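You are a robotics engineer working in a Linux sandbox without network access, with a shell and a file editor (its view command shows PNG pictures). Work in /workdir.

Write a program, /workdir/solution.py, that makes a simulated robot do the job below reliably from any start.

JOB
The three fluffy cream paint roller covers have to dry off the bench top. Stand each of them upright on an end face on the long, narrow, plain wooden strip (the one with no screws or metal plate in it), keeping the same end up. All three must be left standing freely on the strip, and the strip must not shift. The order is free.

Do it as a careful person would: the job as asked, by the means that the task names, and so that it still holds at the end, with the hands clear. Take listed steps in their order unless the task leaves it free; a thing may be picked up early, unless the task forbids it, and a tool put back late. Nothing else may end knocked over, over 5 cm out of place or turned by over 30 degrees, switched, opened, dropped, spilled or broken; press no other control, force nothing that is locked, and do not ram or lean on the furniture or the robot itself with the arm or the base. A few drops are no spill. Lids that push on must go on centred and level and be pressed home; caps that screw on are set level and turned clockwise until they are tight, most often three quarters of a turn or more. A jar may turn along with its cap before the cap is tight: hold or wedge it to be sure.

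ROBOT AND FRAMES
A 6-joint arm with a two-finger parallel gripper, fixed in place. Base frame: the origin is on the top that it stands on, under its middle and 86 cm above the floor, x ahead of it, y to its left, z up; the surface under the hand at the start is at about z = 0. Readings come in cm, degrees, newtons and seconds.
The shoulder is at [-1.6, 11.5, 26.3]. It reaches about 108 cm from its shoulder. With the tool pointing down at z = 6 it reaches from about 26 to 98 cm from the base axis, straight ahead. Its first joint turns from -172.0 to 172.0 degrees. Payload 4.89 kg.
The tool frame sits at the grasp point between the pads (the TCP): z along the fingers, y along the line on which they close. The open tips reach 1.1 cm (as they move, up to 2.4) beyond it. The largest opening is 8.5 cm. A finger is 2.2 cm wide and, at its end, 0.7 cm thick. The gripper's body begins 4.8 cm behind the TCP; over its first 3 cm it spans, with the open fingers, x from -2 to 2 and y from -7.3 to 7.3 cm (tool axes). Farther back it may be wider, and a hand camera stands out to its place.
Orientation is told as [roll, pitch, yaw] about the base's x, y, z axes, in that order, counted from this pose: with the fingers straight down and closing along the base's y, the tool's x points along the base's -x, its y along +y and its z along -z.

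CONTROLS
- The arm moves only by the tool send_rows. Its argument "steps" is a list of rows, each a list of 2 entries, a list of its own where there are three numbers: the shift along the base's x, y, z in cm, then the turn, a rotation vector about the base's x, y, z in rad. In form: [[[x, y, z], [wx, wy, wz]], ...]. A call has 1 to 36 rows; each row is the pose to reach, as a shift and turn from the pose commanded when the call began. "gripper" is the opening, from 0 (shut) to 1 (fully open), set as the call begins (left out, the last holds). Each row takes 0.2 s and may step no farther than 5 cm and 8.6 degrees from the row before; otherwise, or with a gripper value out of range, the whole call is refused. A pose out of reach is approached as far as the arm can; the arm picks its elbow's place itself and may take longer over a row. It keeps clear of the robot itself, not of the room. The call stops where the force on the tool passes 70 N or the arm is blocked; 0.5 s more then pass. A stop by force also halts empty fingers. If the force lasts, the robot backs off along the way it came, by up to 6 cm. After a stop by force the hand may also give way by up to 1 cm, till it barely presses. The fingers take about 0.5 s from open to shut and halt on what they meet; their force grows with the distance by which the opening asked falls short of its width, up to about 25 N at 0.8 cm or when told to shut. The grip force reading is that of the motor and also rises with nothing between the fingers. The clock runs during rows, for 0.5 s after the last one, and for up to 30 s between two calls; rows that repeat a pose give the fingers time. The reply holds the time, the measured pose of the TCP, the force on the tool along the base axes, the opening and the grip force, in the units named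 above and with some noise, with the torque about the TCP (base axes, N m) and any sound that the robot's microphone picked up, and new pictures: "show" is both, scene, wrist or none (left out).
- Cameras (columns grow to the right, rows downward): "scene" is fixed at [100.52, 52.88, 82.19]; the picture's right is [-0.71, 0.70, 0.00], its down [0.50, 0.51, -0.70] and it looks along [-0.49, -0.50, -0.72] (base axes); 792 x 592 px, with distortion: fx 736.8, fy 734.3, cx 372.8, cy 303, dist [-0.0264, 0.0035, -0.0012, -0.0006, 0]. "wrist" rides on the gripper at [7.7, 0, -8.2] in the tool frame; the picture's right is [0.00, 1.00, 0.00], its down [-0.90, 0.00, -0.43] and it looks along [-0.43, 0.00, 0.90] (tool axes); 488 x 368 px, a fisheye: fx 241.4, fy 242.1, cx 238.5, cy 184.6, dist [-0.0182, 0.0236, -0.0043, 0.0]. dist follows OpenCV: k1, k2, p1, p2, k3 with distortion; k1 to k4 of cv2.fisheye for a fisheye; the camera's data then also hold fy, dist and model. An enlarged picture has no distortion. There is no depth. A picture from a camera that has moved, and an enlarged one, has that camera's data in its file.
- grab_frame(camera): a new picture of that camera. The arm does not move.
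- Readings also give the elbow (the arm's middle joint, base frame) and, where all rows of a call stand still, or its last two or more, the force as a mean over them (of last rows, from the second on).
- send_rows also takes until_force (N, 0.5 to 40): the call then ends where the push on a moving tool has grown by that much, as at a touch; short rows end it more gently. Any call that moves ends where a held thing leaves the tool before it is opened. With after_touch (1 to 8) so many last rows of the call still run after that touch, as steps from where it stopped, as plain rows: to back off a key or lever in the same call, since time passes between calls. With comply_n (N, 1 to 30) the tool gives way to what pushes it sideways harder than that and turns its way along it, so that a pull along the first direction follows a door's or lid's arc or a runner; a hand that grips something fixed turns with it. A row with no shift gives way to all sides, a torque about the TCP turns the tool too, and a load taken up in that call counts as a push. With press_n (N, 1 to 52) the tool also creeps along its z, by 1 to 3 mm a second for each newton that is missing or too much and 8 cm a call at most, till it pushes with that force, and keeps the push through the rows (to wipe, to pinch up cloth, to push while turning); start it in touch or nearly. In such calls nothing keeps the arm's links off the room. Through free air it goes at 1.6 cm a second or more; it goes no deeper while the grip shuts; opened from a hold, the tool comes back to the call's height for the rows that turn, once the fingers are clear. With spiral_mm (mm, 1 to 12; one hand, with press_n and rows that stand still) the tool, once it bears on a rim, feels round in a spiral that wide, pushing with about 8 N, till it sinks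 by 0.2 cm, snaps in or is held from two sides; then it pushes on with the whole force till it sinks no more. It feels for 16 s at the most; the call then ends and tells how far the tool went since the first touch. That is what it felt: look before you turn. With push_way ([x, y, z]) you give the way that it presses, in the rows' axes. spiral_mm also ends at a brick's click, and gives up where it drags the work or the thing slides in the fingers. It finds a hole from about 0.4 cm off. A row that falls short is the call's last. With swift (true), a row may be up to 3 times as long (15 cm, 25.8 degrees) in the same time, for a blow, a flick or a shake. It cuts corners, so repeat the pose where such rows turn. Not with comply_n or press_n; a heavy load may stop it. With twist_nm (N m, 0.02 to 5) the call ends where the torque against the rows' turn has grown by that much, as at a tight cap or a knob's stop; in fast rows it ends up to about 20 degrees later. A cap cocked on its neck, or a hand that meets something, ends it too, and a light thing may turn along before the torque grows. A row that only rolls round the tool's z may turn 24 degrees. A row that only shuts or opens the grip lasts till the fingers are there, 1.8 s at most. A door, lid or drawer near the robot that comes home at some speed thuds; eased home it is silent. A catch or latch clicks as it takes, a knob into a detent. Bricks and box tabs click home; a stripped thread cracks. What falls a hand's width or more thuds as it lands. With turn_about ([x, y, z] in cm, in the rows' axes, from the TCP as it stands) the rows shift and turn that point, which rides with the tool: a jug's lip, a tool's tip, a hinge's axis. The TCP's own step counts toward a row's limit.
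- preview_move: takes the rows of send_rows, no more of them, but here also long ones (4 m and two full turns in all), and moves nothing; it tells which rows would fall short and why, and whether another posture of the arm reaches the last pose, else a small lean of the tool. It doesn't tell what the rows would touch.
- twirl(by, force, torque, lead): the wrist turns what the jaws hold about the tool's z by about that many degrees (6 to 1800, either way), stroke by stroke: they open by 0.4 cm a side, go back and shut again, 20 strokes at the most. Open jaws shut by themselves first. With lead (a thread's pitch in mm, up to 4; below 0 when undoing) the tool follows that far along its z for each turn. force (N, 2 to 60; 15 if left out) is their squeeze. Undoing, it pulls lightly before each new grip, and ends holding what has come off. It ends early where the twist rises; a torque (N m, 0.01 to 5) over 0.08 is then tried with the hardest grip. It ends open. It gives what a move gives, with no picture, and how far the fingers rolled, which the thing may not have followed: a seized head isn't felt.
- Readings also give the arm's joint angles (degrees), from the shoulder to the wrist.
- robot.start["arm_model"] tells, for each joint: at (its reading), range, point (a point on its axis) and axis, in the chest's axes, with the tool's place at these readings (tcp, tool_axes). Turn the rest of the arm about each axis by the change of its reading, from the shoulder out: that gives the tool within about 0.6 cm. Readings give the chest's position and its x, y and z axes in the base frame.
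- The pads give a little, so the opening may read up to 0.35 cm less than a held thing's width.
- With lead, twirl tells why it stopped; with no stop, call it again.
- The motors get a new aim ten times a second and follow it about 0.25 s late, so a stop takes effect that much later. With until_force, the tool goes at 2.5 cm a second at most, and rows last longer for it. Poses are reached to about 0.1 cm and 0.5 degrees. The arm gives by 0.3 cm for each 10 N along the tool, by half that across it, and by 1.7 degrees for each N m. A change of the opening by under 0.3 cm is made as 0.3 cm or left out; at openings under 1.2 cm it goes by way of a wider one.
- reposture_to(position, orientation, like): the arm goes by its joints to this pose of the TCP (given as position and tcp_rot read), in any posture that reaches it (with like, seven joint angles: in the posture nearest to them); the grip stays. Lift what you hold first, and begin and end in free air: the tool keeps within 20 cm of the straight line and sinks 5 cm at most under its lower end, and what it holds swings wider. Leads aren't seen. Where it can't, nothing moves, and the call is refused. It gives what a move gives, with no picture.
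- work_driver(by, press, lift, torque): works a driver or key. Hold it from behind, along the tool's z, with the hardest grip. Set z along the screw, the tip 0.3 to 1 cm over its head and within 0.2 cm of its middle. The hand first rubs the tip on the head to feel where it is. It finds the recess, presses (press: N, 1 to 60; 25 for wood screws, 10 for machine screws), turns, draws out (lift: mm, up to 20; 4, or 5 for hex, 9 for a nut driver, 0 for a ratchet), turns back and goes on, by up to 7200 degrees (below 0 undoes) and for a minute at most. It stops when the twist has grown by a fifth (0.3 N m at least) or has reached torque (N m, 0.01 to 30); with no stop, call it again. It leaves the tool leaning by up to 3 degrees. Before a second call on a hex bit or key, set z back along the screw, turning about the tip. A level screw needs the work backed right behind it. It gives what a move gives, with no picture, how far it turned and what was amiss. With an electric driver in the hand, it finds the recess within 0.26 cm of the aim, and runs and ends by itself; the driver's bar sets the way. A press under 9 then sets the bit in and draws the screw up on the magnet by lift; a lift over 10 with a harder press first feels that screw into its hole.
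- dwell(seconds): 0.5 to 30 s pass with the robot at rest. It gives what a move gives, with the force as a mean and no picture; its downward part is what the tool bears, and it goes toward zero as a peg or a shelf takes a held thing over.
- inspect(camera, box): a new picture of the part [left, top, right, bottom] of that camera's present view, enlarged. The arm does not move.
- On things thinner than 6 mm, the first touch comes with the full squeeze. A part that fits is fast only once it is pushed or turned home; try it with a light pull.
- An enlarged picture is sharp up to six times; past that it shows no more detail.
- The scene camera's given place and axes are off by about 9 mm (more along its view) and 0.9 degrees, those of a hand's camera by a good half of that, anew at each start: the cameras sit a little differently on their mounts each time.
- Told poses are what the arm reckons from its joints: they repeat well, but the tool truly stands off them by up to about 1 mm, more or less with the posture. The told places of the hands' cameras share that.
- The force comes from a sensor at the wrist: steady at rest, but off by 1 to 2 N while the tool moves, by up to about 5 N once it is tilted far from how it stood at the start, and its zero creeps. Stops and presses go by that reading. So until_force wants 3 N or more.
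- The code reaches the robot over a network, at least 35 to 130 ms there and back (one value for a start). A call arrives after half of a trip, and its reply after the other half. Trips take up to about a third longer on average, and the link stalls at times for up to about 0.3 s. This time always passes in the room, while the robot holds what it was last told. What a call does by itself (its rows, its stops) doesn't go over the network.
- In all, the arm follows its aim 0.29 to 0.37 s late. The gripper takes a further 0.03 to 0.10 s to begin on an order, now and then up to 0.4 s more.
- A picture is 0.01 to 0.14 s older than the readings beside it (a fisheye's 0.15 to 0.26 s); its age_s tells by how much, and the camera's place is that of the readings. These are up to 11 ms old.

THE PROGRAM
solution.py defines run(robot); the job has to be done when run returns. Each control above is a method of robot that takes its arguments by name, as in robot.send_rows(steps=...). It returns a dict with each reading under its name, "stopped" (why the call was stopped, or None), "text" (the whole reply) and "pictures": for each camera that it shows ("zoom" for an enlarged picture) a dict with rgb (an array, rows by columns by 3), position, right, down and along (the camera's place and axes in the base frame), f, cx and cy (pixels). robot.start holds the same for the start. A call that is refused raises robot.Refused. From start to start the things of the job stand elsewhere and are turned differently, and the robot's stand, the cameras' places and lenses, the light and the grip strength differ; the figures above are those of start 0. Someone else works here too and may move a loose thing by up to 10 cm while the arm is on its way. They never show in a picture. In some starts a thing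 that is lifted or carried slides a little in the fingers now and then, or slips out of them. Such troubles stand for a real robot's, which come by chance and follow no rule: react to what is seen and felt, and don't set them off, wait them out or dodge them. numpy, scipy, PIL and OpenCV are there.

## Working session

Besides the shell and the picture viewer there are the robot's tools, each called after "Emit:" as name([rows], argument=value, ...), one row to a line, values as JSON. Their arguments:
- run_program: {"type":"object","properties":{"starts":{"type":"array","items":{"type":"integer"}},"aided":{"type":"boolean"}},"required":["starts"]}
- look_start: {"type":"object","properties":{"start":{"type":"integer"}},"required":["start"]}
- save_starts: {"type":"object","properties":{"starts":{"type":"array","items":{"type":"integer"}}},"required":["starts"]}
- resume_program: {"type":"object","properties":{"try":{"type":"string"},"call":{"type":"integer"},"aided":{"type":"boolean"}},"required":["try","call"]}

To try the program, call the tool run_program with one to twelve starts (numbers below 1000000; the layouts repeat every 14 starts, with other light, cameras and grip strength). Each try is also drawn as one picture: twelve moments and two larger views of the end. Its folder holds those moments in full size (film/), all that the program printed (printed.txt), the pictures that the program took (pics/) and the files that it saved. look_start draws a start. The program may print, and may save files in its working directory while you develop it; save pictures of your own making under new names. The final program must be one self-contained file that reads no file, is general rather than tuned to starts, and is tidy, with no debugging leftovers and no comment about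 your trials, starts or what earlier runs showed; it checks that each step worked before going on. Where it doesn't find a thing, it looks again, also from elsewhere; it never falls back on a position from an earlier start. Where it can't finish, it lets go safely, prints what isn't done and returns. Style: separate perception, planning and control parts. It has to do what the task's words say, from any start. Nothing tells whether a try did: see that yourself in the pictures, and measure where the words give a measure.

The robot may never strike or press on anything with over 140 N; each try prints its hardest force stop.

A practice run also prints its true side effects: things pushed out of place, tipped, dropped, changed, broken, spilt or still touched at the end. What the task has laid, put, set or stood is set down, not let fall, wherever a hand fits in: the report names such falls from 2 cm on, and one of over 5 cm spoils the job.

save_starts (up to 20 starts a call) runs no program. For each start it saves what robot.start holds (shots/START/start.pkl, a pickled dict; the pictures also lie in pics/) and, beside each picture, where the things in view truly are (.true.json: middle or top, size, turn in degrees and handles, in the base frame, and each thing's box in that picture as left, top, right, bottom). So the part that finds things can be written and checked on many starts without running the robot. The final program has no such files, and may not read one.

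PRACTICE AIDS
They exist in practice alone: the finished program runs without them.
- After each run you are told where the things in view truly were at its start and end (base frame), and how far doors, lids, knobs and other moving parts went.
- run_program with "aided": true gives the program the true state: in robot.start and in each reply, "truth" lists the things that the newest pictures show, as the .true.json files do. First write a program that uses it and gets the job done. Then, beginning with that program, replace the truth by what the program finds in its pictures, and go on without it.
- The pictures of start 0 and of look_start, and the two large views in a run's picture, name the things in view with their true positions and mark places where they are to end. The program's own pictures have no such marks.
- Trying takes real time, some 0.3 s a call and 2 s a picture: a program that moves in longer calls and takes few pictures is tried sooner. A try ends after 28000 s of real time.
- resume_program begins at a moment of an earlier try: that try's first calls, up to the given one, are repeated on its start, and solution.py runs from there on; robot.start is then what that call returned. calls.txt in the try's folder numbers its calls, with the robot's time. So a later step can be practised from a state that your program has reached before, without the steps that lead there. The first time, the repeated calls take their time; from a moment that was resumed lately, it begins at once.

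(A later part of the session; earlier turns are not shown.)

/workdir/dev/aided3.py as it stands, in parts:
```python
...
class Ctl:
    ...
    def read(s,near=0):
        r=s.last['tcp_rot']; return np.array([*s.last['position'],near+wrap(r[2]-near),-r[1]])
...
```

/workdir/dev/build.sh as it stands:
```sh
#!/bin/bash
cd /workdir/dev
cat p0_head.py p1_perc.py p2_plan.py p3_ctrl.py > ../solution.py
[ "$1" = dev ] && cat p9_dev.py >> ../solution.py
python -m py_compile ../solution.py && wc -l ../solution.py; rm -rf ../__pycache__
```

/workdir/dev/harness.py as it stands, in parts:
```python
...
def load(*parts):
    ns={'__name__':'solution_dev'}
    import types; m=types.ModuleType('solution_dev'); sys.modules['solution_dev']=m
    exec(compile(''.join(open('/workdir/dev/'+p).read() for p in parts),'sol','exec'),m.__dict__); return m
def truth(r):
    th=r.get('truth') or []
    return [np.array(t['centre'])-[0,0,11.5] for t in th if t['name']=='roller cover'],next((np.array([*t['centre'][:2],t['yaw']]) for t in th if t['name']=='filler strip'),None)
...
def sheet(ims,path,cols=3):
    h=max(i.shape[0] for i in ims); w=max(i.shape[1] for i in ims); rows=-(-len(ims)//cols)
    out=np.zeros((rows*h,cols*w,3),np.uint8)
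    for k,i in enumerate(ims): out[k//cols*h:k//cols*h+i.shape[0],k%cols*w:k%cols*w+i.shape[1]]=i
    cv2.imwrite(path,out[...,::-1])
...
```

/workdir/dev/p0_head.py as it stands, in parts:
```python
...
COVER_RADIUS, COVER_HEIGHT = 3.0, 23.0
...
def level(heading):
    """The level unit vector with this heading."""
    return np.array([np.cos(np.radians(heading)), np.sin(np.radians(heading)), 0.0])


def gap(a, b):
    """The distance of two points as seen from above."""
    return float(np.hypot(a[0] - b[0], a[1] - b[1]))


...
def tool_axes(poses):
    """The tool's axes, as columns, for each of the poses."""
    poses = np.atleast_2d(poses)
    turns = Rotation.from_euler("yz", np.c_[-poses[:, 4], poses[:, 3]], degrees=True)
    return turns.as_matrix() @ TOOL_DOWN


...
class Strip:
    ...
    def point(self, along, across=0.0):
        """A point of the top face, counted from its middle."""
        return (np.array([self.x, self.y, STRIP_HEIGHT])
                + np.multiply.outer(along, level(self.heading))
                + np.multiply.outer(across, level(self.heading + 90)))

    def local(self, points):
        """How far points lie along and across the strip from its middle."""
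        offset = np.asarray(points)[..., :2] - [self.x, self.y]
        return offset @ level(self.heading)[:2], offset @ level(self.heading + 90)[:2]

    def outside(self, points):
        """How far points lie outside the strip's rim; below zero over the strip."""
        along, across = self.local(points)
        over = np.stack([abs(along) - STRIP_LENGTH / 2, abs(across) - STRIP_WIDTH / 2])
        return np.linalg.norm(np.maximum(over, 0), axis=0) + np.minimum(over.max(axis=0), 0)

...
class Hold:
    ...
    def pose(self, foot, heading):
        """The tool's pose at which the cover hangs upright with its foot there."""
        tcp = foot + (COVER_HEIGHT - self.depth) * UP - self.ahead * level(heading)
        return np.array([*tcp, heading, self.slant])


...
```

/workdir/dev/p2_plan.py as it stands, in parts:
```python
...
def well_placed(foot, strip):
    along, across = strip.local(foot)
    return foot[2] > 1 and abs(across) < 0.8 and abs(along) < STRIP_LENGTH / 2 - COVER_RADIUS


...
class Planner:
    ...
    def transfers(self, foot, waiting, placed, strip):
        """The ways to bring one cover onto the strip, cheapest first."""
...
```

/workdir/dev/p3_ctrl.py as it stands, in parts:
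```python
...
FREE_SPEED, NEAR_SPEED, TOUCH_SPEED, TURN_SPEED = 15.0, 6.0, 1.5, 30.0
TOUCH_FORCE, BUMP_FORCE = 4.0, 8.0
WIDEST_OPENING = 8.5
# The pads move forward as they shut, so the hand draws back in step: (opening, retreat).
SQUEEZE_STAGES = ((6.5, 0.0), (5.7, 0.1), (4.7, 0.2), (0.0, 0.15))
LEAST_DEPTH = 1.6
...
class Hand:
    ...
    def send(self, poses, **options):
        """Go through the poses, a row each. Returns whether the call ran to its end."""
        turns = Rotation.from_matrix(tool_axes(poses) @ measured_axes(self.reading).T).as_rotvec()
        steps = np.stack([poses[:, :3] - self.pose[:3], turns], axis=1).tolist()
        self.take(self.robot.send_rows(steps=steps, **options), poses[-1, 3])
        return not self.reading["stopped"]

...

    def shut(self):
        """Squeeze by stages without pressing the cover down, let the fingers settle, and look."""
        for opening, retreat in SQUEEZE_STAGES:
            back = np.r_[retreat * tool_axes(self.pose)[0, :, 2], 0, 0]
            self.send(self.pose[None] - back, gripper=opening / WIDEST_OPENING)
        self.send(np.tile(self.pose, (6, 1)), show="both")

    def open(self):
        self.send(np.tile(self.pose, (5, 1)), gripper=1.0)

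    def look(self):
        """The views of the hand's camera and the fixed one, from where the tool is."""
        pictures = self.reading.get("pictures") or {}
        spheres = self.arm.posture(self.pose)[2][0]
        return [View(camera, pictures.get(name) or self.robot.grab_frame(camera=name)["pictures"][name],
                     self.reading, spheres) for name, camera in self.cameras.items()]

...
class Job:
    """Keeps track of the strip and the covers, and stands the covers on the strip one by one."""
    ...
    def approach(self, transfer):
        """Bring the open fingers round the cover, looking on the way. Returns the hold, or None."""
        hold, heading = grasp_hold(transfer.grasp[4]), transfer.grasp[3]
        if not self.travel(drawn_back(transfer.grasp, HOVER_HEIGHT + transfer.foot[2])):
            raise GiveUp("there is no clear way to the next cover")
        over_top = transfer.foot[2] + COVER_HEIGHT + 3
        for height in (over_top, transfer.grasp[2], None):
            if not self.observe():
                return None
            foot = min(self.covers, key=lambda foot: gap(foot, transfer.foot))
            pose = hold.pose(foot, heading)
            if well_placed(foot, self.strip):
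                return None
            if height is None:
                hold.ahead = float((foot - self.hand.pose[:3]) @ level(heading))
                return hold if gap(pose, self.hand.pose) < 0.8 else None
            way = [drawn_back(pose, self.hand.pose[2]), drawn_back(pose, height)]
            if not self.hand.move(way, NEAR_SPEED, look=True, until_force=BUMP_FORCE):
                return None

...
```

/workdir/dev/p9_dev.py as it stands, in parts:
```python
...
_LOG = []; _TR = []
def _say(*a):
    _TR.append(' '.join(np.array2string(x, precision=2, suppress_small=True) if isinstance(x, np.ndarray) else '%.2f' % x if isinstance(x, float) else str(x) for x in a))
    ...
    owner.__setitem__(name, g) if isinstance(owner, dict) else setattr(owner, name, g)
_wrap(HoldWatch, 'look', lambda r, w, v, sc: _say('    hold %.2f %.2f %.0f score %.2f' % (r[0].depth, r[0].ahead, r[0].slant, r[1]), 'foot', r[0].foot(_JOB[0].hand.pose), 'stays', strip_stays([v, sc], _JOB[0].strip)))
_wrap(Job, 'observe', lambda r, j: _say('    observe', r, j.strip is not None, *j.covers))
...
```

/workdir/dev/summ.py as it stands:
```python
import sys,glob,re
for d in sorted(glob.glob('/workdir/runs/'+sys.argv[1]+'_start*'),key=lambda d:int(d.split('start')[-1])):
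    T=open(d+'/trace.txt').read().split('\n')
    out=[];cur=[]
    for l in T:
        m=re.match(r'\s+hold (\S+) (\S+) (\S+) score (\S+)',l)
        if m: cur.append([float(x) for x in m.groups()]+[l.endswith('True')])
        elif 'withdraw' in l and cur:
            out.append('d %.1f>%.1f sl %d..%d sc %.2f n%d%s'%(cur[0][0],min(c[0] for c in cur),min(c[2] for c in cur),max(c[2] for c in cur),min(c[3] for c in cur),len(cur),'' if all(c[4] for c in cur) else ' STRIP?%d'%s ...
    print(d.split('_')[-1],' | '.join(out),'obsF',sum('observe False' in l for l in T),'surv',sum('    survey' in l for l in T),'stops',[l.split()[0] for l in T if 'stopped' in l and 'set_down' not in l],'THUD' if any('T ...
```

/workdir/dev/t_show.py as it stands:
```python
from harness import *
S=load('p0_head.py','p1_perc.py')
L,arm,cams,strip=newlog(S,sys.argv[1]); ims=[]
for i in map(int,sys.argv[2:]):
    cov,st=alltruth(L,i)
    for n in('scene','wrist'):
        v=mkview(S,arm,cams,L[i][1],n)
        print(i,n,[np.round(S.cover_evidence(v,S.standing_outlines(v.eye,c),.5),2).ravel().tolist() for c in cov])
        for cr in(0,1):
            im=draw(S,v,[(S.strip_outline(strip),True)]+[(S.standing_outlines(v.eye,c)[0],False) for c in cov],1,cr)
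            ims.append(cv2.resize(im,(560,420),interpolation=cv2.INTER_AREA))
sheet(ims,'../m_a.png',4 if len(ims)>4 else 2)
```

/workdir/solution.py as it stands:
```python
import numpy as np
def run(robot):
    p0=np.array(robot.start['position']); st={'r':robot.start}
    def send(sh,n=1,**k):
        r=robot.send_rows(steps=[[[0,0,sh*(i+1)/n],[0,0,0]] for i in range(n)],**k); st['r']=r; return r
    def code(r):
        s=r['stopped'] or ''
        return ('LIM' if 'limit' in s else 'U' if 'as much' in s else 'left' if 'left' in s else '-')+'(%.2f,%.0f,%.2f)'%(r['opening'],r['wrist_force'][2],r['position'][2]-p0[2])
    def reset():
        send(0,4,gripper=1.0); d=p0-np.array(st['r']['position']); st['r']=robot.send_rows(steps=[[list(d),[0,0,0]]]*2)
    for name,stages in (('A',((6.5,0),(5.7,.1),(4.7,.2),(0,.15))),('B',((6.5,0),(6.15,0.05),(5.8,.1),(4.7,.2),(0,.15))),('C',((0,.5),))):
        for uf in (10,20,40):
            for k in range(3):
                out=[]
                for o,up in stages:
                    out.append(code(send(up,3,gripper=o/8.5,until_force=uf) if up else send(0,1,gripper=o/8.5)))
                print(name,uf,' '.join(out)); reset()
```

```bash
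cd /workdir/dev && python - <<'E'
def rep(a,b,n=1):
    global s
    assert s.count(a)==n,(a,s.count(a)); s=s.replace(a,b)
s=open('p3_ctrl.py').read()
rep("((6.5, 0.0), (5.7, 0.1), (4.7, 0.2), (0.0, 0.15))","((6.5, 0.0), (6.15, 0.05), (5.8, 0.08), (4.7, 0.15), (0.0, 0.1))")
rep("TOUCH_FORCE, BUMP_FORCE = 4.0, 8.0","TOUCH_FORCE, BUMP_FORCE = 4.0, 10.0")
rep('''            self.send(self.pose[None] - back, gripper=opening / WIDEST_OPENING)
        self.send(np.tile(self.pose, (6, 1)), show="both")
''','''            self.send(self.pose - np.outer([0.5, 1], back), gripper=opening / WIDEST_OPENING,
                      until_force=BUMP_FORCE)
        self.send(np.tile(self.pose, (6, 1)), gripper=0.0, show="both")
''')
open('p3_ctrl.py','w').write(s)
s=open('p9_dev.py').read()
rep("// 5","// 6")
open('p9_dev.py','w').write(s)
open('p8_move.py','w').write('''
_MV = {'n': 0}
def _perturb(orig):
    def transfer(self, tr):
        rng = _MV.setdefault('rng', np.random.default_rng(int(abs(_LOG[0][1]['pictures']['scene']['position'][0]) * 1000)))
        _MV['n'] += 1
        if _MV['n'] in (1, 4):
            k = int(np.argmin([gap(f, tr.foot) for f in self.covers]))
            for _ in range(200):
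                f = self.covers[k] + rng.uniform(3, 10) * level(rng.uniform(0, 360))
                cov = [f if j == k else c for j, c in enumerate(self.covers)]
                if self.strip.outside(f) > 4 and all(gap(f, c) > 9 for c in cov if c is not f):
                    done = [c for c in cov if well_placed(c, self.strip)]
                    t = self.planner.transfers(f, [c for c in cov if c is not f and not well_placed(c, self.strip)], done, self.strip)
                    if t:
                        print('fake cover', np.round(self.covers[k], 1), np.round(f, 1)); _say('FAKE cover', f); self.covers = cov; tr = t[0]; break
        return orig(self, tr)
    return transfer
Job.transfer = _perturb(Job.transfer)
def _perturb2(orig):
    def carry(self, hold, tr):
        rng = _MV['rng']; _MV['c'] = _MV.get('c', 0) + 1
        if _MV['c'] == 1:
            for _ in range(200):
                d = rng.uniform(1.5, 8) * level(rng.uniform(0, 360)); s = Strip(self.strip.x + d[0], self.strip.y + d[1], self.strip.heading + rng.uniform(-5, 5))
                if all(s.outside(c) > 4 for c in self.covers + [tr.foot]):
                    a, _ = self.strip.local(tr.place); tr.place = s.point(a); print('fake strip', np.round(self.strip.vector, 1), np.round(s.vector, 1)); _say('FAKE strip', s.vector); self.strip = s; break
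        return orig(self, hold, tr)
    return carry
Job.carry = _perturb2(Job.carry)
''')
E
sed -i "s/'stays', strip_stays(\[v, sc\], _JOB\[0\].strip)/'stays', strip_stays([v, sc], _JOB[0].strip)/" p9_dev.py
./build.sh dev; cat p8_move.py >> ../solution.py
```

```text
1167 ../solution.py
```

Emit:
run_program(starts=[21,24,25,27,30,32], aided=true)

```text
start 21: the program ran to its end; ended at 237 s after 92 calls; force stops 0; side effects: none; picture: runs/011_start21/film.png
truly, at the start (base frame, cm): roller cover middle [64.4, -4.6, 11.5], turned -33.0 degrees; filler strip middle [60.0, 5.9, 1.0], turned 0.0 degrees; roller cover middle [54.1, -4.6, 11.5], turned -144.0 degrees; roller cover middle [108.5, -5.8, 11.5], turned -73.0 degrees
truly, at the end (base frame, cm): roller cover middle [65.6, 6.0, 13.5], turned 5.0 degrees; filler strip middle [60.0, 5.9, 1.0], turned 0.0 degrees; roller cover middle [53.7, 5.8, 13.5], turned -136.0 degrees; roller cover middle [83.6, 5.9, 13.5], turned -75.0 degrees; wall cleat third screw middle [65.0, 22.9, 5.4], slid to 0.0 (shut 0.0, open 1.6)
truly, parts that move: wall cleat second screw slides from 0 (shut) to 16 (open) mm: 0 at the start, 0 to 0 on the way, 0 at the end; wall cleat third screw slides from 0 (shut) to 16 (open) mm: 0 at the start, 0 to 0 on the way, 0 at the end; wall cleat first screw slides from 0 (shut) to 16 (open) mm: 0 at the start, 0 to 0 on the way, 0 at the end; laser level switch turns from -25 (shut) to 25 (open) degrees: -25 at the start, -25 to -25 on the way, -25 at the end; old blocking second screw slides from 0 (shut) to 16 (open) mm: 16.5 at the start, 16.5 to 16.5 on the way, 16.5 at the end
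fake cover [108.8  -5.8   0. ] [105.3   1.4   0. ]
fake strip [59.9  5.9  0.1] [63.5  6.2  4.2]
fake cover [64.4 -4.5  0. ] [ 67.1 -10.    0. ]
All covers stand on the strip.
calls 95 grips 4 surveys 2

start 24: the program ran to its end; ended at 225 s after 87 calls; force stops 0; side effects: none; picture: runs/011_start24/film.png
truly, at the start (base frame, cm): roller cover middle [92.2, -3.6, 11.5], turned 145.0 degrees; filler strip middle [56.3, -10.0, 1.0], turned 180.0 degrees; roller cover middle [52.1, -1.3, 11.5], turned 6.0 degrees; roller cover middle [37.0, 5.6, 11.5], turned -34.0 degrees; wall cleat third screw middle [51.3, -27.0, 5.4], slid to 0.0 (shut 0.0, open 1.6); wall cleat second screw middle [60.3, -27.0, 5.4], slid to 0.0 (shut 0.0, open 1.6); wall cleat middle [60.3, -27.0, 1.9], turned 180.0 degrees; wall cleat first screw middle [69.3, -27.0, 5.4], slid to 0.0 (shut 0.0, open 1.6)
truly, at the end (base frame, cm): roller cover middle [79.8, -9.8, 13.5], turned 148.0 degrees; filler strip middle [56.3, -10.0, 1.0], turned -180.0 degrees; roller cover middle [52.3, -10.1, 13.5], turned 9.0 degrees; roller cover middle [36.0, -9.8, 13.5], turned -45.0 degrees; wall cleat first screw middle [69.3, -27.0, 5.4], slid to 0.0 (shut 0.0, open 1.6); wall cleat second screw middle [60.3, -27.0, 5.4], slid to 0.0 (shut 0.0, open 1.6); wall cleat third screw middle [51.3, -27.0, 5.4], slid to 0.0 (shut 0.0, open 1.6); wall cleat middle [60.3, -27.0, 1.9], turned 180.0 degrees; old blocking second screw middle [84.3, -25.0, 3.9], slid to 1.65 (shut 0.0, open 1.6); old blocking middle [89.3, -25.0, 1.9], turned 180.0 degrees
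truly, parts that move: wall cleat third screw slides from 0 (shut) to 16 (open) mm: 0 at the start, 0 to 0 on the way, 0 at the end; wall cleat second screw slides from 0 (shut) to 16 (open) mm: 0 at the start, 0 to 0 on the way, 0 at the end; wall cleat first screw slides from 0 (shut) to 16 (open) mm: 0 at the start, 0 to 0 on the way, 0 at the end; old blocking second screw slides from 0 (shut) to 16 (open) mm: 16.5 at the start, 16.5 to 16.5 on the way, 16.5 at the end; old blocking first screw slides from 0 (shut) to 16 (open) mm: 16.5 at the start, 16.5 to 16.5 on the way, 16.5 at the end; moisture meter measure button slides from 0 (shut) to 4 (open) mm: -0 at the start, -0 to -0 on the way, -0 at the end
fake cover [92.2 -3.6  0. ] [86.6 -0.4  0. ]
fake strip [ 56.3 -10.   -0. ] [ 61.9 -12.1   0.7]
fake cover [52.  -1.3  0. ] [59.9 -0.6  0. ]
All covers stand on the strip.
calls 90 grips 4 surveys 2

start 25: the program ran to its end; ended at 266 s after 99 calls; force stops 0; side effects: none; picture: runs/011_start25/film.png
truly, at the start (base frame, cm): roller cover middle [18.7, -25.4, 11.5], turned -101.0 degrees; filler strip middle [49.4, -28.4, 1.0], turned -45.0 degrees; roller cover middle [46.4, -51.0, 11.5], turned -148.0 degrees; roller cover middle [64.0, -77.4, 11.5], turned 120.0 degrees; wall cleat first screw middle [52.2, -7.2, 5.4], slid to 0.0 (shut 0.0, open 1.6); wall cleat second screw middle [58.6, -13.6, 5.4], slid to 0.0 (shut 0.0, open 1.6); wall cleat middle [58.6, -13.6, 1.9], turned -45.0 degrees; wall cleat third screw middle [64.9, -19.9, 5.4], slid to 0.0 (shut 0.0, open 1.6); old blocking middle [36.6, 5.5, 1.9], turned -45.0 degrees; old blocking first screw middle [33.1, 9.1, 3.9], slid to 1.65 (shut 0.0, open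 1.6); pilot drill direction switch middle [69.7, 11.1, 17.6], slid to -0.4 (shut -0.4, open 0.4); pilot drill middle [69.6, 11.5, 14.7], turned 30.0 degrees; screw gun direction switch middle [81.0, -3.0, 17.6], slid to -0.4 (shut -0.4, open 0.4); screw gun middle [80.9, -2.6, 14.7], turned 35.0 degrees
truly, at the end (base frame, cm): roller cover middle [32.2, -11.2, 13.5], turned -87.0 degrees; filler strip middle [49.4, -28.4, 1.0], turned -45.0 degrees; roller cover middle [56.4, -35.3, 13.5], turned -141.0 degrees; roller cover middle [65.8, -45.2, 13.5], turned 127.0 degrees; wall cleat third screw middle [64.9, -19.9, 5.4], slid to 0.0 (shut 0.0, open 1.6)
truly, parts that move: wall cleat first screw slides from 0 (shut) to 16 (open) mm: 0 at the start, 0 to 0 on the way, 0 at the end; wall cleat second screw slides from 0 (shut) to 16 (open) mm: 0 at the start, 0 to 0 on the way, 0 at the end; wall cleat third screw slides from 0 (shut) to 16 (open) mm: 0 at the start, 0 to 0 on the way, 0 at the end; old blocking first screw slides from 0 (shut) to 16 (open) mm: 16.5 at the start, 16.5 to 16.5 on the way, 16.5 at the end; pilot drill direction switch slides from -4 (shut) to 4 (open) mm: -4 at the start, -4 to -4 on the way, -4 at the end; screw gun direction switch slides from -4 (shut) to 4 (open) mm: -4 at the start, -4 to -4 on the way, -4 at the end; laser level switch turns from -25 (shut) to 25 (open) degrees: -25 at the start, -25 to -25 on the way, -25 at the end; moisture meter measure button slides from 0 (shut) to 4 (open) mm: -0 at the start, -0 to -0 on the way, -0 at the end
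fake cover [ 63.9 -77.6   0. ] [ 60.8 -80.2   0. ]
fake strip [ 49.3 -28.4 -45.1] [ 56.5 -30.2 -40.2]
fake cover [ 46.3 -51.1   0. ] [ 46.5 -60.2   0. ]
All covers stand on the strip.
calls 102 grips 4 surveys 2

start 27: the program ran to its end; ended at 234 s after 91 calls; force stops 0; side effects: none; picture: runs/011_start27/film.png
truly, at the start (base frame, cm): roller cover middle [60.0, -5.6, 11.5], turned 43.0 degrees; filler strip middle [64.5, 10.0, 1.0], turned 0.0 degrees; roller cover middle [50.9, -1.2, 11.5], turned -78.0 degrees; roller cover middle [80.2, -9.2, 11.5], turned 157.0 degrees; old blocking second screw middle [36.5, 25.0, 3.9], slid to 1.65 (shut 0.0, open 1.6); wall cleat first screw middle [51.5, 27.0, 5.4], slid to 0.0 (shut 0.0, open 1.6); old blocking middle [31.5, 25.0, 1.9], turned 0.0 degrees; wall cleat second screw middle [60.5, 27.0, 5.4], slid to 0.0 (shut 0.0, open 1.6); old blocking first screw middle [26.5, 25.0, 3.9], slid to 1.65 (shut 0.0, open 1.6); wall cleat middle [60.5, 27.0, 1.9], turned 0.0 degrees; wall cleat third screw middle [69.5, 27.0, 5.4], slid to 0.0 (shut 0.0, open 1.6)
truly, at the end (base frame, cm): roller cover middle [64.2, 10.1, 13.5], turned 50.0 degrees; filler strip middle [64.5, 10.0, 1.0], turned 0.0 degrees; roller cover middle [50.3, 10.2, 13.5], turned -75.0 degrees; roller cover middle [80.4, 10.1, 13.5], turned 163.0 degrees; wall cleat third screw middle [69.5, 27.0, 5.4], slid to 0.0 (shut 0.0, open 1.6)
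truly, parts that move: old blocking second screw slides from 0 (shut) to 16 (open) mm: 16.5 at the start, 16.5 to 16.5 on the way, 16.5 at the end; wall cleat first screw slides from 0 (shut) to 16 (open) mm: 0 at the start, 0 to 0 on the way, 0 at the end; wall cleat second screw slides from 0 (shut) to 16 (open) mm: 0 at the start, 0 to 0 on the way, 0 at the end; old blocking first screw slides from 0 (shut) to 16 (open) mm: 16.5 at the start, 16.5 to 16.5 on the way, 16.5 at the end; wall cleat third screw slides from 0 (shut) to 16 (open) mm: 0 at the start, 0 to 0 on the way, 0 at the end; pilot drill direction switch slides from -4 (shut) to 4 (open) mm: -4 at the start, -4 to -4 on the way, -4 at the end; moisture meter measure button slides from 0 (shut) to 4 (open) mm: -0 at the start, -0 to -0 on the way, -0 at the end
fake cover [80.3 -9.1  0. ] [88.2 -6.4  0. ]
fake strip [64.4 10.   0.4] [70.2 13.3  1.1]
fake cover [59.9 -5.6  0. ] [ 58.7 -11.9   0. ]
All covers stand on the strip.
calls 94 grips 4 surveys 2

start 30: the program ran to its end; ended at 330 s after 110 calls; force stops 0; side effects: none; picture: runs/011_start30/film.png
truly, at the start (base frame, cm): roller cover middle [50.3, -6.9, 11.5], turned -23.0 degrees; filler strip middle [57.8, 9.2, 1.0], turned 2.0 degrees; roller cover middle [76.7, -7.3, 11.5], turned -169.0 degrees; roller cover middle [92.2, -8.2, 11.5], turned 45.0 degrees; wall cleat third screw middle [64.8, 27.0, 5.4], slid to 0.0 (shut 0.0, open 1.6); wall cleat second screw middle [55.8, 27.0, 5.4], slid to 0.0 (shut 0.0, open 1.6); wall cleat middle [55.8, 27.0, 1.9], turned 0.0 degrees; wall cleat first screw middle [46.8, 27.0, 5.4], slid to 0.0 (shut 0.0, open 1.6); drawer front middle [82.8, 25.0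, 1.0], turned 0.0 degrees
truly, at the end (base frame, cm): 
truly, parts that move: wall cleat third screw slides from 0 (shut) to 16 (open) mm: 0 at the start, 0 to 0 on the way, 0 at the end; wall cleat second screw slides from 0 (shut) to 16 (open) mm: 0 at the start, 0 to 0 on the way, 0 at the end; wall cleat first screw slides from 0 (shut) to 16 (open) mm: 0 at the start, 0 to 0 on the way, 0 at the end; old blocking second screw slides from 0 (shut) to 16 (open) mm: 16.5 at the start, 16.5 to 16.5 on the way, 16.5 at the end; old blocking first screw slides from 0 (shut) to 16 (open) mm: 16.5 at the start, 16.5 to 16.5 on the way, 16.5 at the end
fake cover [92.3 -8.2  0. ] [88.6 -7.1  0. ]
fake strip [57.8  9.2  2.4] [61.7  8.9  0.8]
fake cover [76.8 -7.6  0. ] [71.8 -9.9  0. ]
Not done: 0 of 3 covers not known to be on the strip (the covers did not stay where they were put).
calls 113 grips 4 surveys 2

start 32: the program ran to its end; ended at 231 s after 92 calls; force stops 0; side effects: none; picture: runs/011_start32/film.png
truly, at the start (base frame, cm): roller cover middle [37.0, -8.8, 11.5], turned 89.0 degrees; filler strip middle [52.0, 10.0, 1.0], turned 0.0 degrees; roller cover middle [56.8, -2.1, 11.5], turned -76.0 degrees; roller cover middle [76.5, -8.6, 11.5], turned 82.0 degrees; pilot drill middle [46.1, 57.3, 14.7], turned 75.0 degrees; pilot drill chuck middle [48.5, 66.4, 20.8], turned to 0.0 degrees (shut 0.0, open 360.0); wall cleat second screw middle [48.0, 27.0, 5.4], slid to 0.0 (shut 0.0, open 1.6); wall cleat first screw middle [39.0, 27.0, 5.4], slid to 0.0 (shut 0.0, open 1.6); screw gun middle [64.1, 55.3, 14.7], turned 80.0 degrees; wall cleat third screw middle [57.0, 27.0, 5.4], slid to 0.0 (shut 0.0, open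 1.6); wall cleat middle [48.0, 27.0, 1.9], turned 0.0 degrees; pilot drill battery middle [46.0, 57.0, 2.8], turned 75.0 degrees; screw gun chuck middle [65.7, 64.5, 20.8], turned to 0.0 degrees (shut 0.0, open 360.0); old blocking second screw middle [24.0, 25.0, 3.9], slid to 1.65 (shut 0.0, open 1.6); screw gun battery middle [64.0, 55.0, 2.8], turned 80.0 degrees; dusty panel middle [25.0, 57.0, 1.0], turned 90.0 degrees
truly, at the end (base frame, cm): roller cover middle [35.5, 10.2, 13.5], turned 106.0 degrees; filler strip middle [52.0, 10.0, 1.0], turned 0.0 degrees; roller cover middle [55.9, 9.8, 13.5], turned -73.0 degrees; roller cover middle [75.8, 10.1, 13.5], turned 89.0 degrees; wall cleat third screw middle [57.0, 27.0, 5.4], slid to 0.0 (shut 0.0, open 1.6)
truly, parts that move: pilot drill chuck turns from 0 (shut) to 360 (open) degrees: 0 at the start, 0 to 0 on the way, 0 at the end; wall cleat second screw slides from 0 (shut) to 16 (open) mm: 0 at the start, 0 to 0 on the way, 0 at the end; wall cleat first screw slides from 0 (shut) to 16 (open) mm: 0 at the start, 0 to 0 on the way, 0 at the end; wall cleat third screw slides from 0 (shut) to 16 (open) mm: 0 at the start, 0 to 0 on the way, 0 at the end; screw gun chuck turns from 0 (shut) to 360 (open) degrees: 0 at the start, 0 to 0 on the way, 0 at the end; old blocking second screw slides from 0 (shut) to 16 (open) mm: 16.5 at the start, 16.5 to 16.5 on the way, 16.5 at the end; old blocking first screw slides from 0 (shut) to 16 (open) mm: 16.5 at the start, 16.5 to 16.5 on the way, 16.5 at the end
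fake cover [76.7 -8.6  0. ] [83.5 -5.   0. ]
fake strip [52.1 10.   0.1] [47.4  8.9 -1.2]
fake cover [56.9 -2.1  0. ] [53.3  2.2  0. ]
All covers stand on the strip.
calls 95 grips 4 surveys 2
```

```bash
cd /workdir/dev && python summ.py 011; tail -n 48 ../runs/011_start30/trace.txt | cut -c1-170 | head -24; python t_show.py ../runs/011_start30 112
```

```text
start21 d 2.9>2.8 sl 38..39 sc 1.39 n8 STRIP?2 | d 3.4>3.1 sl 14..15 sc 1.47 n8 | d 3.1>2.7 sl -2..0 sc 0.96 n8 | d 3.1>3.1 sl -1..0 sc 1.30 n8 obsF 3 surv 2 stops ['37', '79']  
start24 d 3.2>3.2 sl 14..14 sc 1.45 n2 STRIP?2 | d 3.0>3.0 sl 14..15 sc 1.41 n9 | d 3.0>3.0 sl -1..0 sc 1.44 n7 | d 3.1>2.8 sl 0..1 sc 1.28 n9 obsF 3 surv 2 stops ['12', '13', '31', '54', '73']  
start25 d 3.1>3.1 sl 23..23 sc 1.57 n2 STRIP?2 | d 2.9>2.9 sl 23..24 sc 1.44 n15 | d 3.0>3.0 sl 0..0 sc 1.25 n11 | d 3.0>2.6 sl -1..0 sc 1.09 n11 obsF 3 surv 2 stops ['60', '83']  
start27 d 3.0>3.0 sl 0..0 sc 1.29 n2 STRIP?2 | d 2.9>2.9 sl -1..0 sc 1.15 n11 | d 3.1>2.8 sl -1..1 sc 1.03 n10 | d 3.1>2.6 sl 0..1 sc 1.05 n8 obsF 3 surv 2 stops ['13', '31', '78']  
start30 d 3.1>3.1 sl 14..14 sc 1.53 n2 STRIP?2 | d 3.1>3.0 sl 14..16 sc 1.22 n12 | d 3.1>3.1 sl -1..0 sc 1.36 n11 | d 3.0>3.0 sl 0..0 sc 1.33 n9 obsF 3 surv 2 stops ['31', '33', '79', '80']  
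start32 d 3.1>3.1 sl -1..-1 sc 1.32 n2 STRIP?2 | d 3.0>3.0 sl -1..0 sc 1.33 n11 | d 3.1>3.1 sl 0..0 sc 1.27 n8 | d 3.0>2.6 sl -1..0 sc 1.14 n11 obsF 3 surv 2 stops ['13', '14', '31', '56', '75', '76', '77']  
90 carry/carry  225.90 [49.86, 7.28, 23.19] [-0.2, -0.2, 1.5] 3.04 Fz -0.80   [(49.7,7.3,14.7,0),(69.7,9.7,13.5,0),(81.5,10.9,13.5,0)]
    hold 3.04 -0.02 0 score 1.33 foot [49.91  7.28  3.23] stays True
91 carry/carry  227.90 [49.8, 8.81, 23.13] [0.3, 0.1, 2.4] 3.04 Fz -0.60   [(49.6,8.9,14.7,0),(69.7,9.7,13.5,0),(81.5,10.9,13.5,0)]
    hold 3.04 -0.02 0 score 1.43 foot [49.75  8.81  3.17] stays True
92 carry/carry/set_down  229.30 [49.82, 8.9, 23.11] [-0.3, -0.2, 2.4] 3.04 Fz -0.50   [(49.7,8.9,14.7,0),(69.7,9.7,13.5,0),(81.5,10.9,13.5,0)]
93 carry/carry/set_down  231.40 [49.88, 8.82, 21.97] [0.2, -0.4, 2.4] 3.04 Fz 0.30 stopped in row 8: the force on the tool changed by as much a  [(49.8,8.9,13.5,0),(69.7,
    hold 3.04 -0.02 0 score 1.39 foot [50.    8.83  2.01] stays True
94 withdraw/open  233.20 [49.88, 8.82, 21.96] [-0.2, 0.2, 2.9] 8.51 Fz 0.10   [(49.8,8.9,13.5,0),(69.7,9.7,13.5,0),(81.5,10.9,13.5,0)]
95 withdraw  236.70 [49.89, 8.78, 32.99] [0.2, 0.0, 2.9] 8.51 Fz -0.50   [(49.8,8.9,13.5,0),(69.7,9.7,13.5,0),(81.5,10.9,13.5,0)]
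    observe True True [81.48 10.9   2.  ] [69.66  9.68  2.  ] [49.75  8.85  2.  ]
96 confirm  241.60 [70.1, 2.0, 40.02] [-0.4, 0.0, -87.6] 8.51 Fz -0.20   [(49.8,8.9,13.5,0),(69.7,9.7,13.5,0),(81.5,10.9,13.5,0)]
    observe True True [81.46 10.99  2.  ] [69.65  9.76  2.  ] [49.71  8.78  2.  ]
97 approach  248.00 [81.45, 10.98, 31.99] [0.4, 0.2, 38.0] 8.51 Fz 0.50   
    observe True True [81.48 10.83  2.  ] [69.64  9.65  2.  ] [49.71  8.78  2.  ]
98 withdraw  249.90 [81.46, 11.0, 32.98] [0.0, -0.1, 38.0] 8.51 Fz -0.40   
    observe True True [81.48 10.81  2.  ] [69.65  9.63  2.  ] [49.71  8.78  2.  ]
99 confirm  256.00 [70.1, 2.04, 39.97] [0.1, 0.3, -87.3] 8.51 Fz -0.10   [(49.8,8.9,13.5,0),(69.7,9.7,13.5,0),(81.5,10.9,13.5,0)]
    observe True True [81.47 10.99  2.  ] [69.65  9.75  2.  ] [49.71  8.79  2.  ]
100 approach  262.30 [81.5, 10.96, 32.06] [-0.5, -0.1, 38.0] 8.51 Fz 0.50   
    observe True True [81.48 10.84  2.  ] [69.65  9.66  2.  ] [49.71  8.79  2.  ]
    observe True True [81.48 10.84  2.  ] [69.65  9.66  2.  ] [49.71  8.79  2.  ]
101 confirm  268.90 [70.15, 2.01, 40.02] [0.5, 0.1, -87.4] 8.51 Fz -0.10   [(49.8,8.9,13.5,0),(69.7,9.7,13.5,0),(81.5,10.9,13.5,0)]
    observe True True [81.47 11.    2.  ] [69.65  9.76  2.  ] [49.71  8.81  2.  ]
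102 approach  275.30 [81.41, 10.95, 32.0] [-0.2, 0.1, 38.2] 8.51 Fz 0.50   
112 scene [[0.81, 0.02], [0.85, 0.01], [0.89, 0.01]]
112 wrist [[0.0, 0.0], [0.72, 0.04], [0.68, 0.06]]
```

View /workdir/m_a.png

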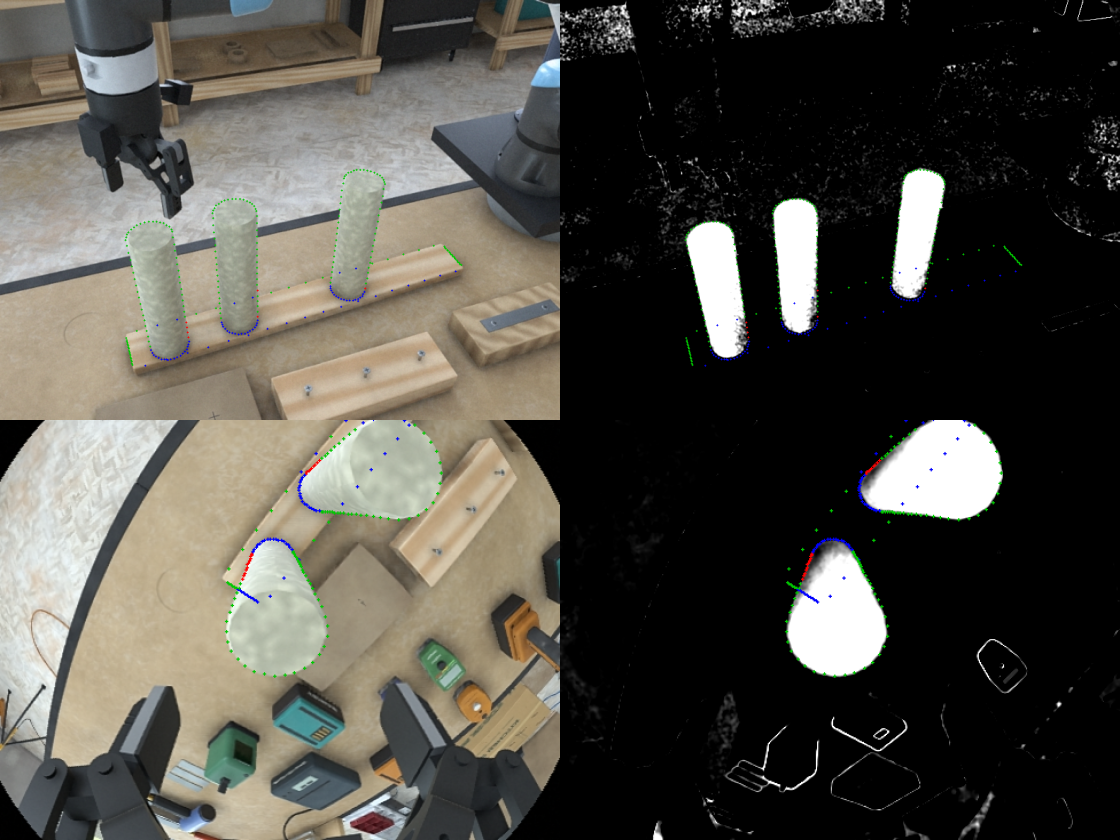

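```bash
cd /workdir/dev && sed -n 40,80p ../runs/011_start30/trace.txt | cut -c1-190; grep survey ../runs/011_start30/trace.txt | grep True; python - <<'E'
import pickle
L=pickle.load(open('../runs/011_start30/log.pkl','rb'))
print([t for t in L[0][1]['truth'] if t['name']=='filler strip'])
E
```

```text
28 approach  95.30 [92.21, -8.22, 19.35] [0.3, -15.2, -35.4] 8.51 Fz 0.60   
    observe True True [50.35 -7.04  0.  ] [76.79 -7.18  0.  ] [92.2 -8.2  0. ]
29 shut  96.70 [92.2, -8.22, 19.35] [0.3, -15.2, -35.4] 6.53 Fz 0.50   
30 shut  97.80 [92.19, -8.21, 19.42] [-0.2, -15.4, -35.3] 6.14 Fz 2.70   
31 shut  98.70 [92.18, -8.19, 19.58] [-0.2, -15.3, -35.4] 5.79 Fz 3.30 stopped in row 2: the force on the tool changed by as much a  
32 shut  99.80 [92.11, -8.24, 19.79] [0.3, -15.3, -35.5] 4.83 Fz 4.80   [(50.3,-6.9,11.5,0),(76.7,-7.3,11.5,0),(92.1,-7.9,11.5,1)]
33 shut  101.60 [92.04, -8.16, 19.9] [-0.1, -15.3, -35.4] 3.01 Fz 0.80 stopped in row 2: the force on the tool changed by as much a  [(50.3,-6.9,11.5,0),(76.7,-7.3,11.5,0),(92.3,-7.6,11.5,1)
34 shut  103.50 [92.05, -8.17, 19.9] [-0.1, -15.2, -35.4] 3.01 Fz 0.90   [(50.3,-6.9,11.5,0),(76.7,-7.3,11.5,0),(92.3,-7.6,11.5,1)]
35 carry/carry  105.70 [92.15, -8.19, 23.09] [-0.2, -14.9, -35.4] 3.01 Fz -0.90   [(50.3,-6.9,11.5,0),(76.7,-7.3,11.5,0),(92.3,-7.6,14.7,1)]
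    hold 3.10 -0.02 14 score 1.40 foot [92.39 -8.36  3.19] stays True
36 carry/carry  109.40 [90.89, -5.74, 23.08] [0.0, -13.8, -30.1] 3.01 Fz 0.50   
    hold 2.95 0.18 15 score 1.34 foot [90.68 -5.62  3.03] stays True
37 carry/carry  111.60 [89.11, -2.94, 23.26] [0.3, -15.3, -24.9] 3.01 Fz 0.10   
    hold 3.10 -0.02 15 score 1.44 foot [89.19 -2.98  3.36] stays True
38 carry/carry  113.80 [87.68, -0.32, 23.09] [-0.3, -15.0, -19.1] 3.01 Fz -0.20   
    hold 2.95 0.18 16 score 1.32 foot [87.52 -0.26  3.04] stays True
39 carry/carry  116.00 [85.92, 2.38, 23.25] [0.3, -15.8, -14.1] 3.01 Fz 0.10   
    hold 3.10 -0.02 15 score 1.34 foot [86.17  2.32  3.35] stays True
40 carry/carry  117.90 [85.53, 3.5, 23.1] [-0.1, -15.1, -11.3] 3.01 Fz -0.50   
    hold 3.10 -0.02 15 score 1.29 foot [85.54  3.5   3.2 ] stays True
41 carry/carry  119.70 [84.98, 4.49, 23.16] [-0.1, -15.1, -9.1] 3.01 Fz -0.10   
    hold 3.10 -0.02 15 score 1.25 foot [84.99  4.49  3.26] stays True
42 carry/carry  121.50 [84.46, 5.57, 23.05] [-0.2, -15.1, -7.1] 3.01 Fz 0.00   
    hold 3.10 -0.02 15 score 1.30 foot [84.47  5.57  3.15] stays True
43 carry/carry  123.50 [83.79, 6.73, 23.11] [0.4, -14.9, -4.8] 3.01 Fz -0.40   
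    hold 3.10 -0.02 15 score 1.25 foot [83.73  6.73  3.21] stays True
44 carry/carry  125.70 [82.29, 9.36, 23.08] [-0.2, -14.9, 0.8] 3.01 Fz -0.60   
    hold 3.10 -0.02 14 score 1.22 foot [82.58  9.36  3.18] stays True
45 carry/carry  127.50 [81.81, 10.11, 23.12] [0.1, -14.1, 2.3] 3.01 Fz -0.90   
    hold 3.10 -0.02 15 score 1.35 foot [81.48 10.1   3.22] stays True
46 carry/carry/set_down  128.90 [81.83, 10.22, 23.12] [-0.1, -14.6, 2.8] 3.01 Fz -0.40   
47 carry/carry/set_down  131.00 [81.81, 10.24, 21.89] [0.2, -15.2, 2.2] 3.01 Fz 0.70 stopped in row 8: the force on the tool changed by as much a  
    hold 3.10 -0.02 15 score 1.29 foot [81.86 10.24  1.99] stays True
48 withdraw/open  132.80 [81.81, 10.25, 21.88] [-0.2, -15.1, 2.3] 8.51 Fz 0.60   
49 withdraw  136.30 [78.8, 10.12, 33.03] [0.2, -15.2, 2.2] 8.51 Fz -0.40   
    observe True True [50.35 -7.04  0.  ] [76.79 -7.59  0.  ] [81.47 10.82  2.  ]
FAKE cover [71.82 -9.91  0.  ]
50 approach  140.10 [71.75, -9.93, 30.01] [-0.1, -0.1, -8.3] 8.48 Fz 0.50   [(50.3,-6.9,11.5,0),(76.7,-7.3,11.5,0),(81.5,10.9,13.5,0)]
    observe False True [50.35 -7.04  0.  ] [76.81 -7.29  0.  ] [81.47 10.82  2.  ]
51 withdraw  142.40 [71.78, -9.93, 32.97] [-0.1, -0.1, -8.3] 8.51 Fz -0.40   [(50.3,-6.9,11.5,0),(76.7,-7.3,11.5,0),(81.5,10.9,13.5,0)]
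    observe True True [50.35 -7.04  0.  ] [76.8  -7.29  0.  ] [81.47 10.82  2.  ]
    survey True [57.78  9.16  2.35] [50.32 -7.03  0.  ] [76.76 -7.3   0.  ] [92.31 -8.16  0.  ]
    survey True [57.81  9.16  2.45] [50.35 -7.04  0.  ] [76.8  -7.28  0.  ] [92.21 -7.99  0.  ]
[{'name': 'filler strip', 'centre': [57.8, 9.2, 1.0], 'size': [60.0, 7.0, 2.0], 'yaw': 2.0, 'tilt': 0, 'foot_top_z': [0.0, 2.0]}]
```

```bash
cd /workdir/dev && cat > t_lat.py <<'E'
from harness import *
S=load('p0_head.py')
for pre in sys.argv[1:]:
    out=[]
    for d in sorted(glob.glob('../runs/%s_start*'%pre)):
        L=pickle.load(open(d+'/log.pkl','rb'))
        for i,(t,r) in enumerate(L):
            if t.endswith('carry') and L[i-1][0] in('grip','shut'):
                for j in range(i,i+3):
                    r=L[j][1]; cov=[c for c in truth(r)[0] if S.gap(c,r['position'])<3]
                    if cov: out.append((cov[0]-r['position'])@S.level(r['tcp_rot'][2]+90)); break
    print(pre,np.round(out,1),np.std(out))
E
python t_lat.py 008 009 011; python - <<'E'
from harness import *
L=pickle.load(open('../runs/011_start30/log.pkl','rb'))
sheet([L[i][1]['pictures']['wrist']['rgb'] for i in (28,34,35,47,49)]+[L[35][1]['pictures']['scene']['rgb'][200:568,:488]],'../m_a.png',3)
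E
```

```text
008 [-0.1  0.  -0.1 -0.   0.  -0.2 -0.  -0.  -0.   0.   0.   0.1  0.1  0.2  0.1  0.   0.1  0.  -0.1 -0.   0.  -0.1  0.  -0.  -0.1 -0.1 -0.1  0.1 -0.1 -0.   0.   0.1  0. ] 0.07610127418621987
009 [ 0.  -0.1  0.1  0.  -0.1 -0.  -0.1 -0.   0.   0.1  0.1  0.4 -0.1 -0.1 -0.  -0.1  0.2  0.1  0. ] 0.11533665690500465
011 [ 0.  -0.   0.   0.1 -0.   0.   0.1 -0.1  0.1  0.  -0.1 -0.   0.  -0.  -0.1  0.6  0.1 -0.  -0.1 -0.  -0.6  0.2] 0.18709306204939652
```

View /workdir/m_a.png

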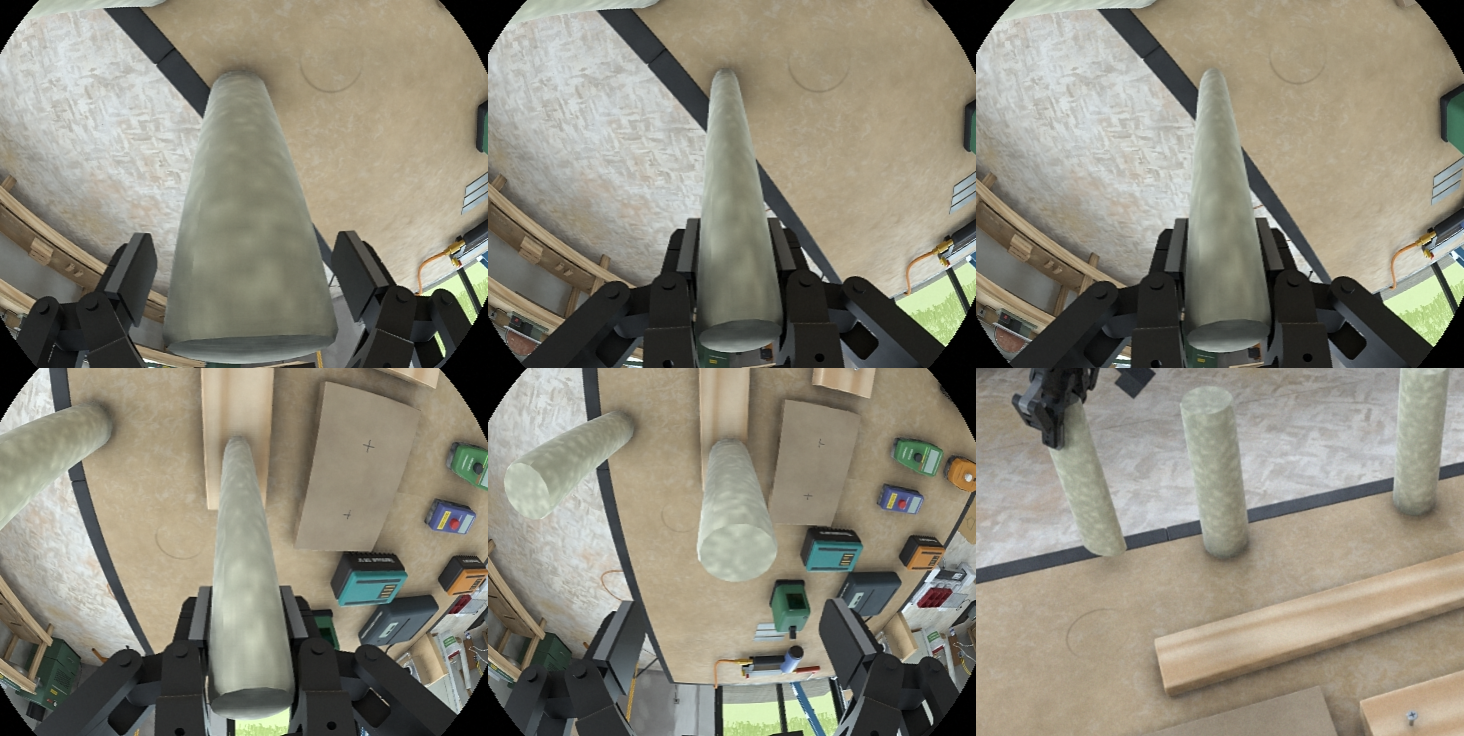

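```bash
cd /workdir/dev && python - <<'E'
def rep(a,b,n=1):
    global s
    assert s.count(a)==n,(a,s.count(a)); s=s.replace(a,b)
s=open('p3_ctrl.py').read()
rep('''TOUCH_FORCE, BUMP_FORCE = 4.0, 10.0
WIDEST_OPENING = 8.5
# The pads move forward as they shut, so the hand draws back in step: (opening, retreat).
SQUEEZE_STAGES = ((6.5, 0.0), (6.15, 0.05), (5.8, 0.08), (4.7, 0.15), (0.0, 0.1))
''','''TOUCH_FORCE, BUMP_FORCE, SHUT_FORCE = 4.0, 10.0, 25.0
PAD_ADVANCE = 0.35
''')
a=s.index('    def shut(self)'); b=s.index('    def open(self)')
s=s[:a]+'''    def shut(self):
        """Squeeze, drawing back as the pads advance so as not to press the cover down, and look."""
        for _ in range(3):
            back = np.r_[PAD_ADVANCE * tool_axes(self.pose)[0, :, 2], 0, 0]
            self.send(self.pose - np.outer([0.7, 1, 1], back), gripper=0.0, until_force=SHUT_FORCE)
            if self.reading["opening"] < 2 * COVER_RADIUS - 0.5:
                break
        self.send(np.tile(self.pose, (6, 1)), gripper=0.0, show="both")

'''+s[b:]
rep('''            if well_placed(foot, self.strip):
                return None
''','')
open('p3_ctrl.py','w').write(s)
s=open('p2_plan.py').read()
rep("abs(across) < 0.8","abs(across) < 1.0")
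open('p2_plan.py','w').write(s)
s=open('p9_dev.py').read()
rep("sum(t.endswith('shut') for t, _ in _LOG) // 6","sum(t.endswith('shut') and bool(r.get('pictures')) for t, r in _LOG)")
open('p9_dev.py','w').write(s)
E
./build.sh dev
```

```text
1164 ../solution.py
```

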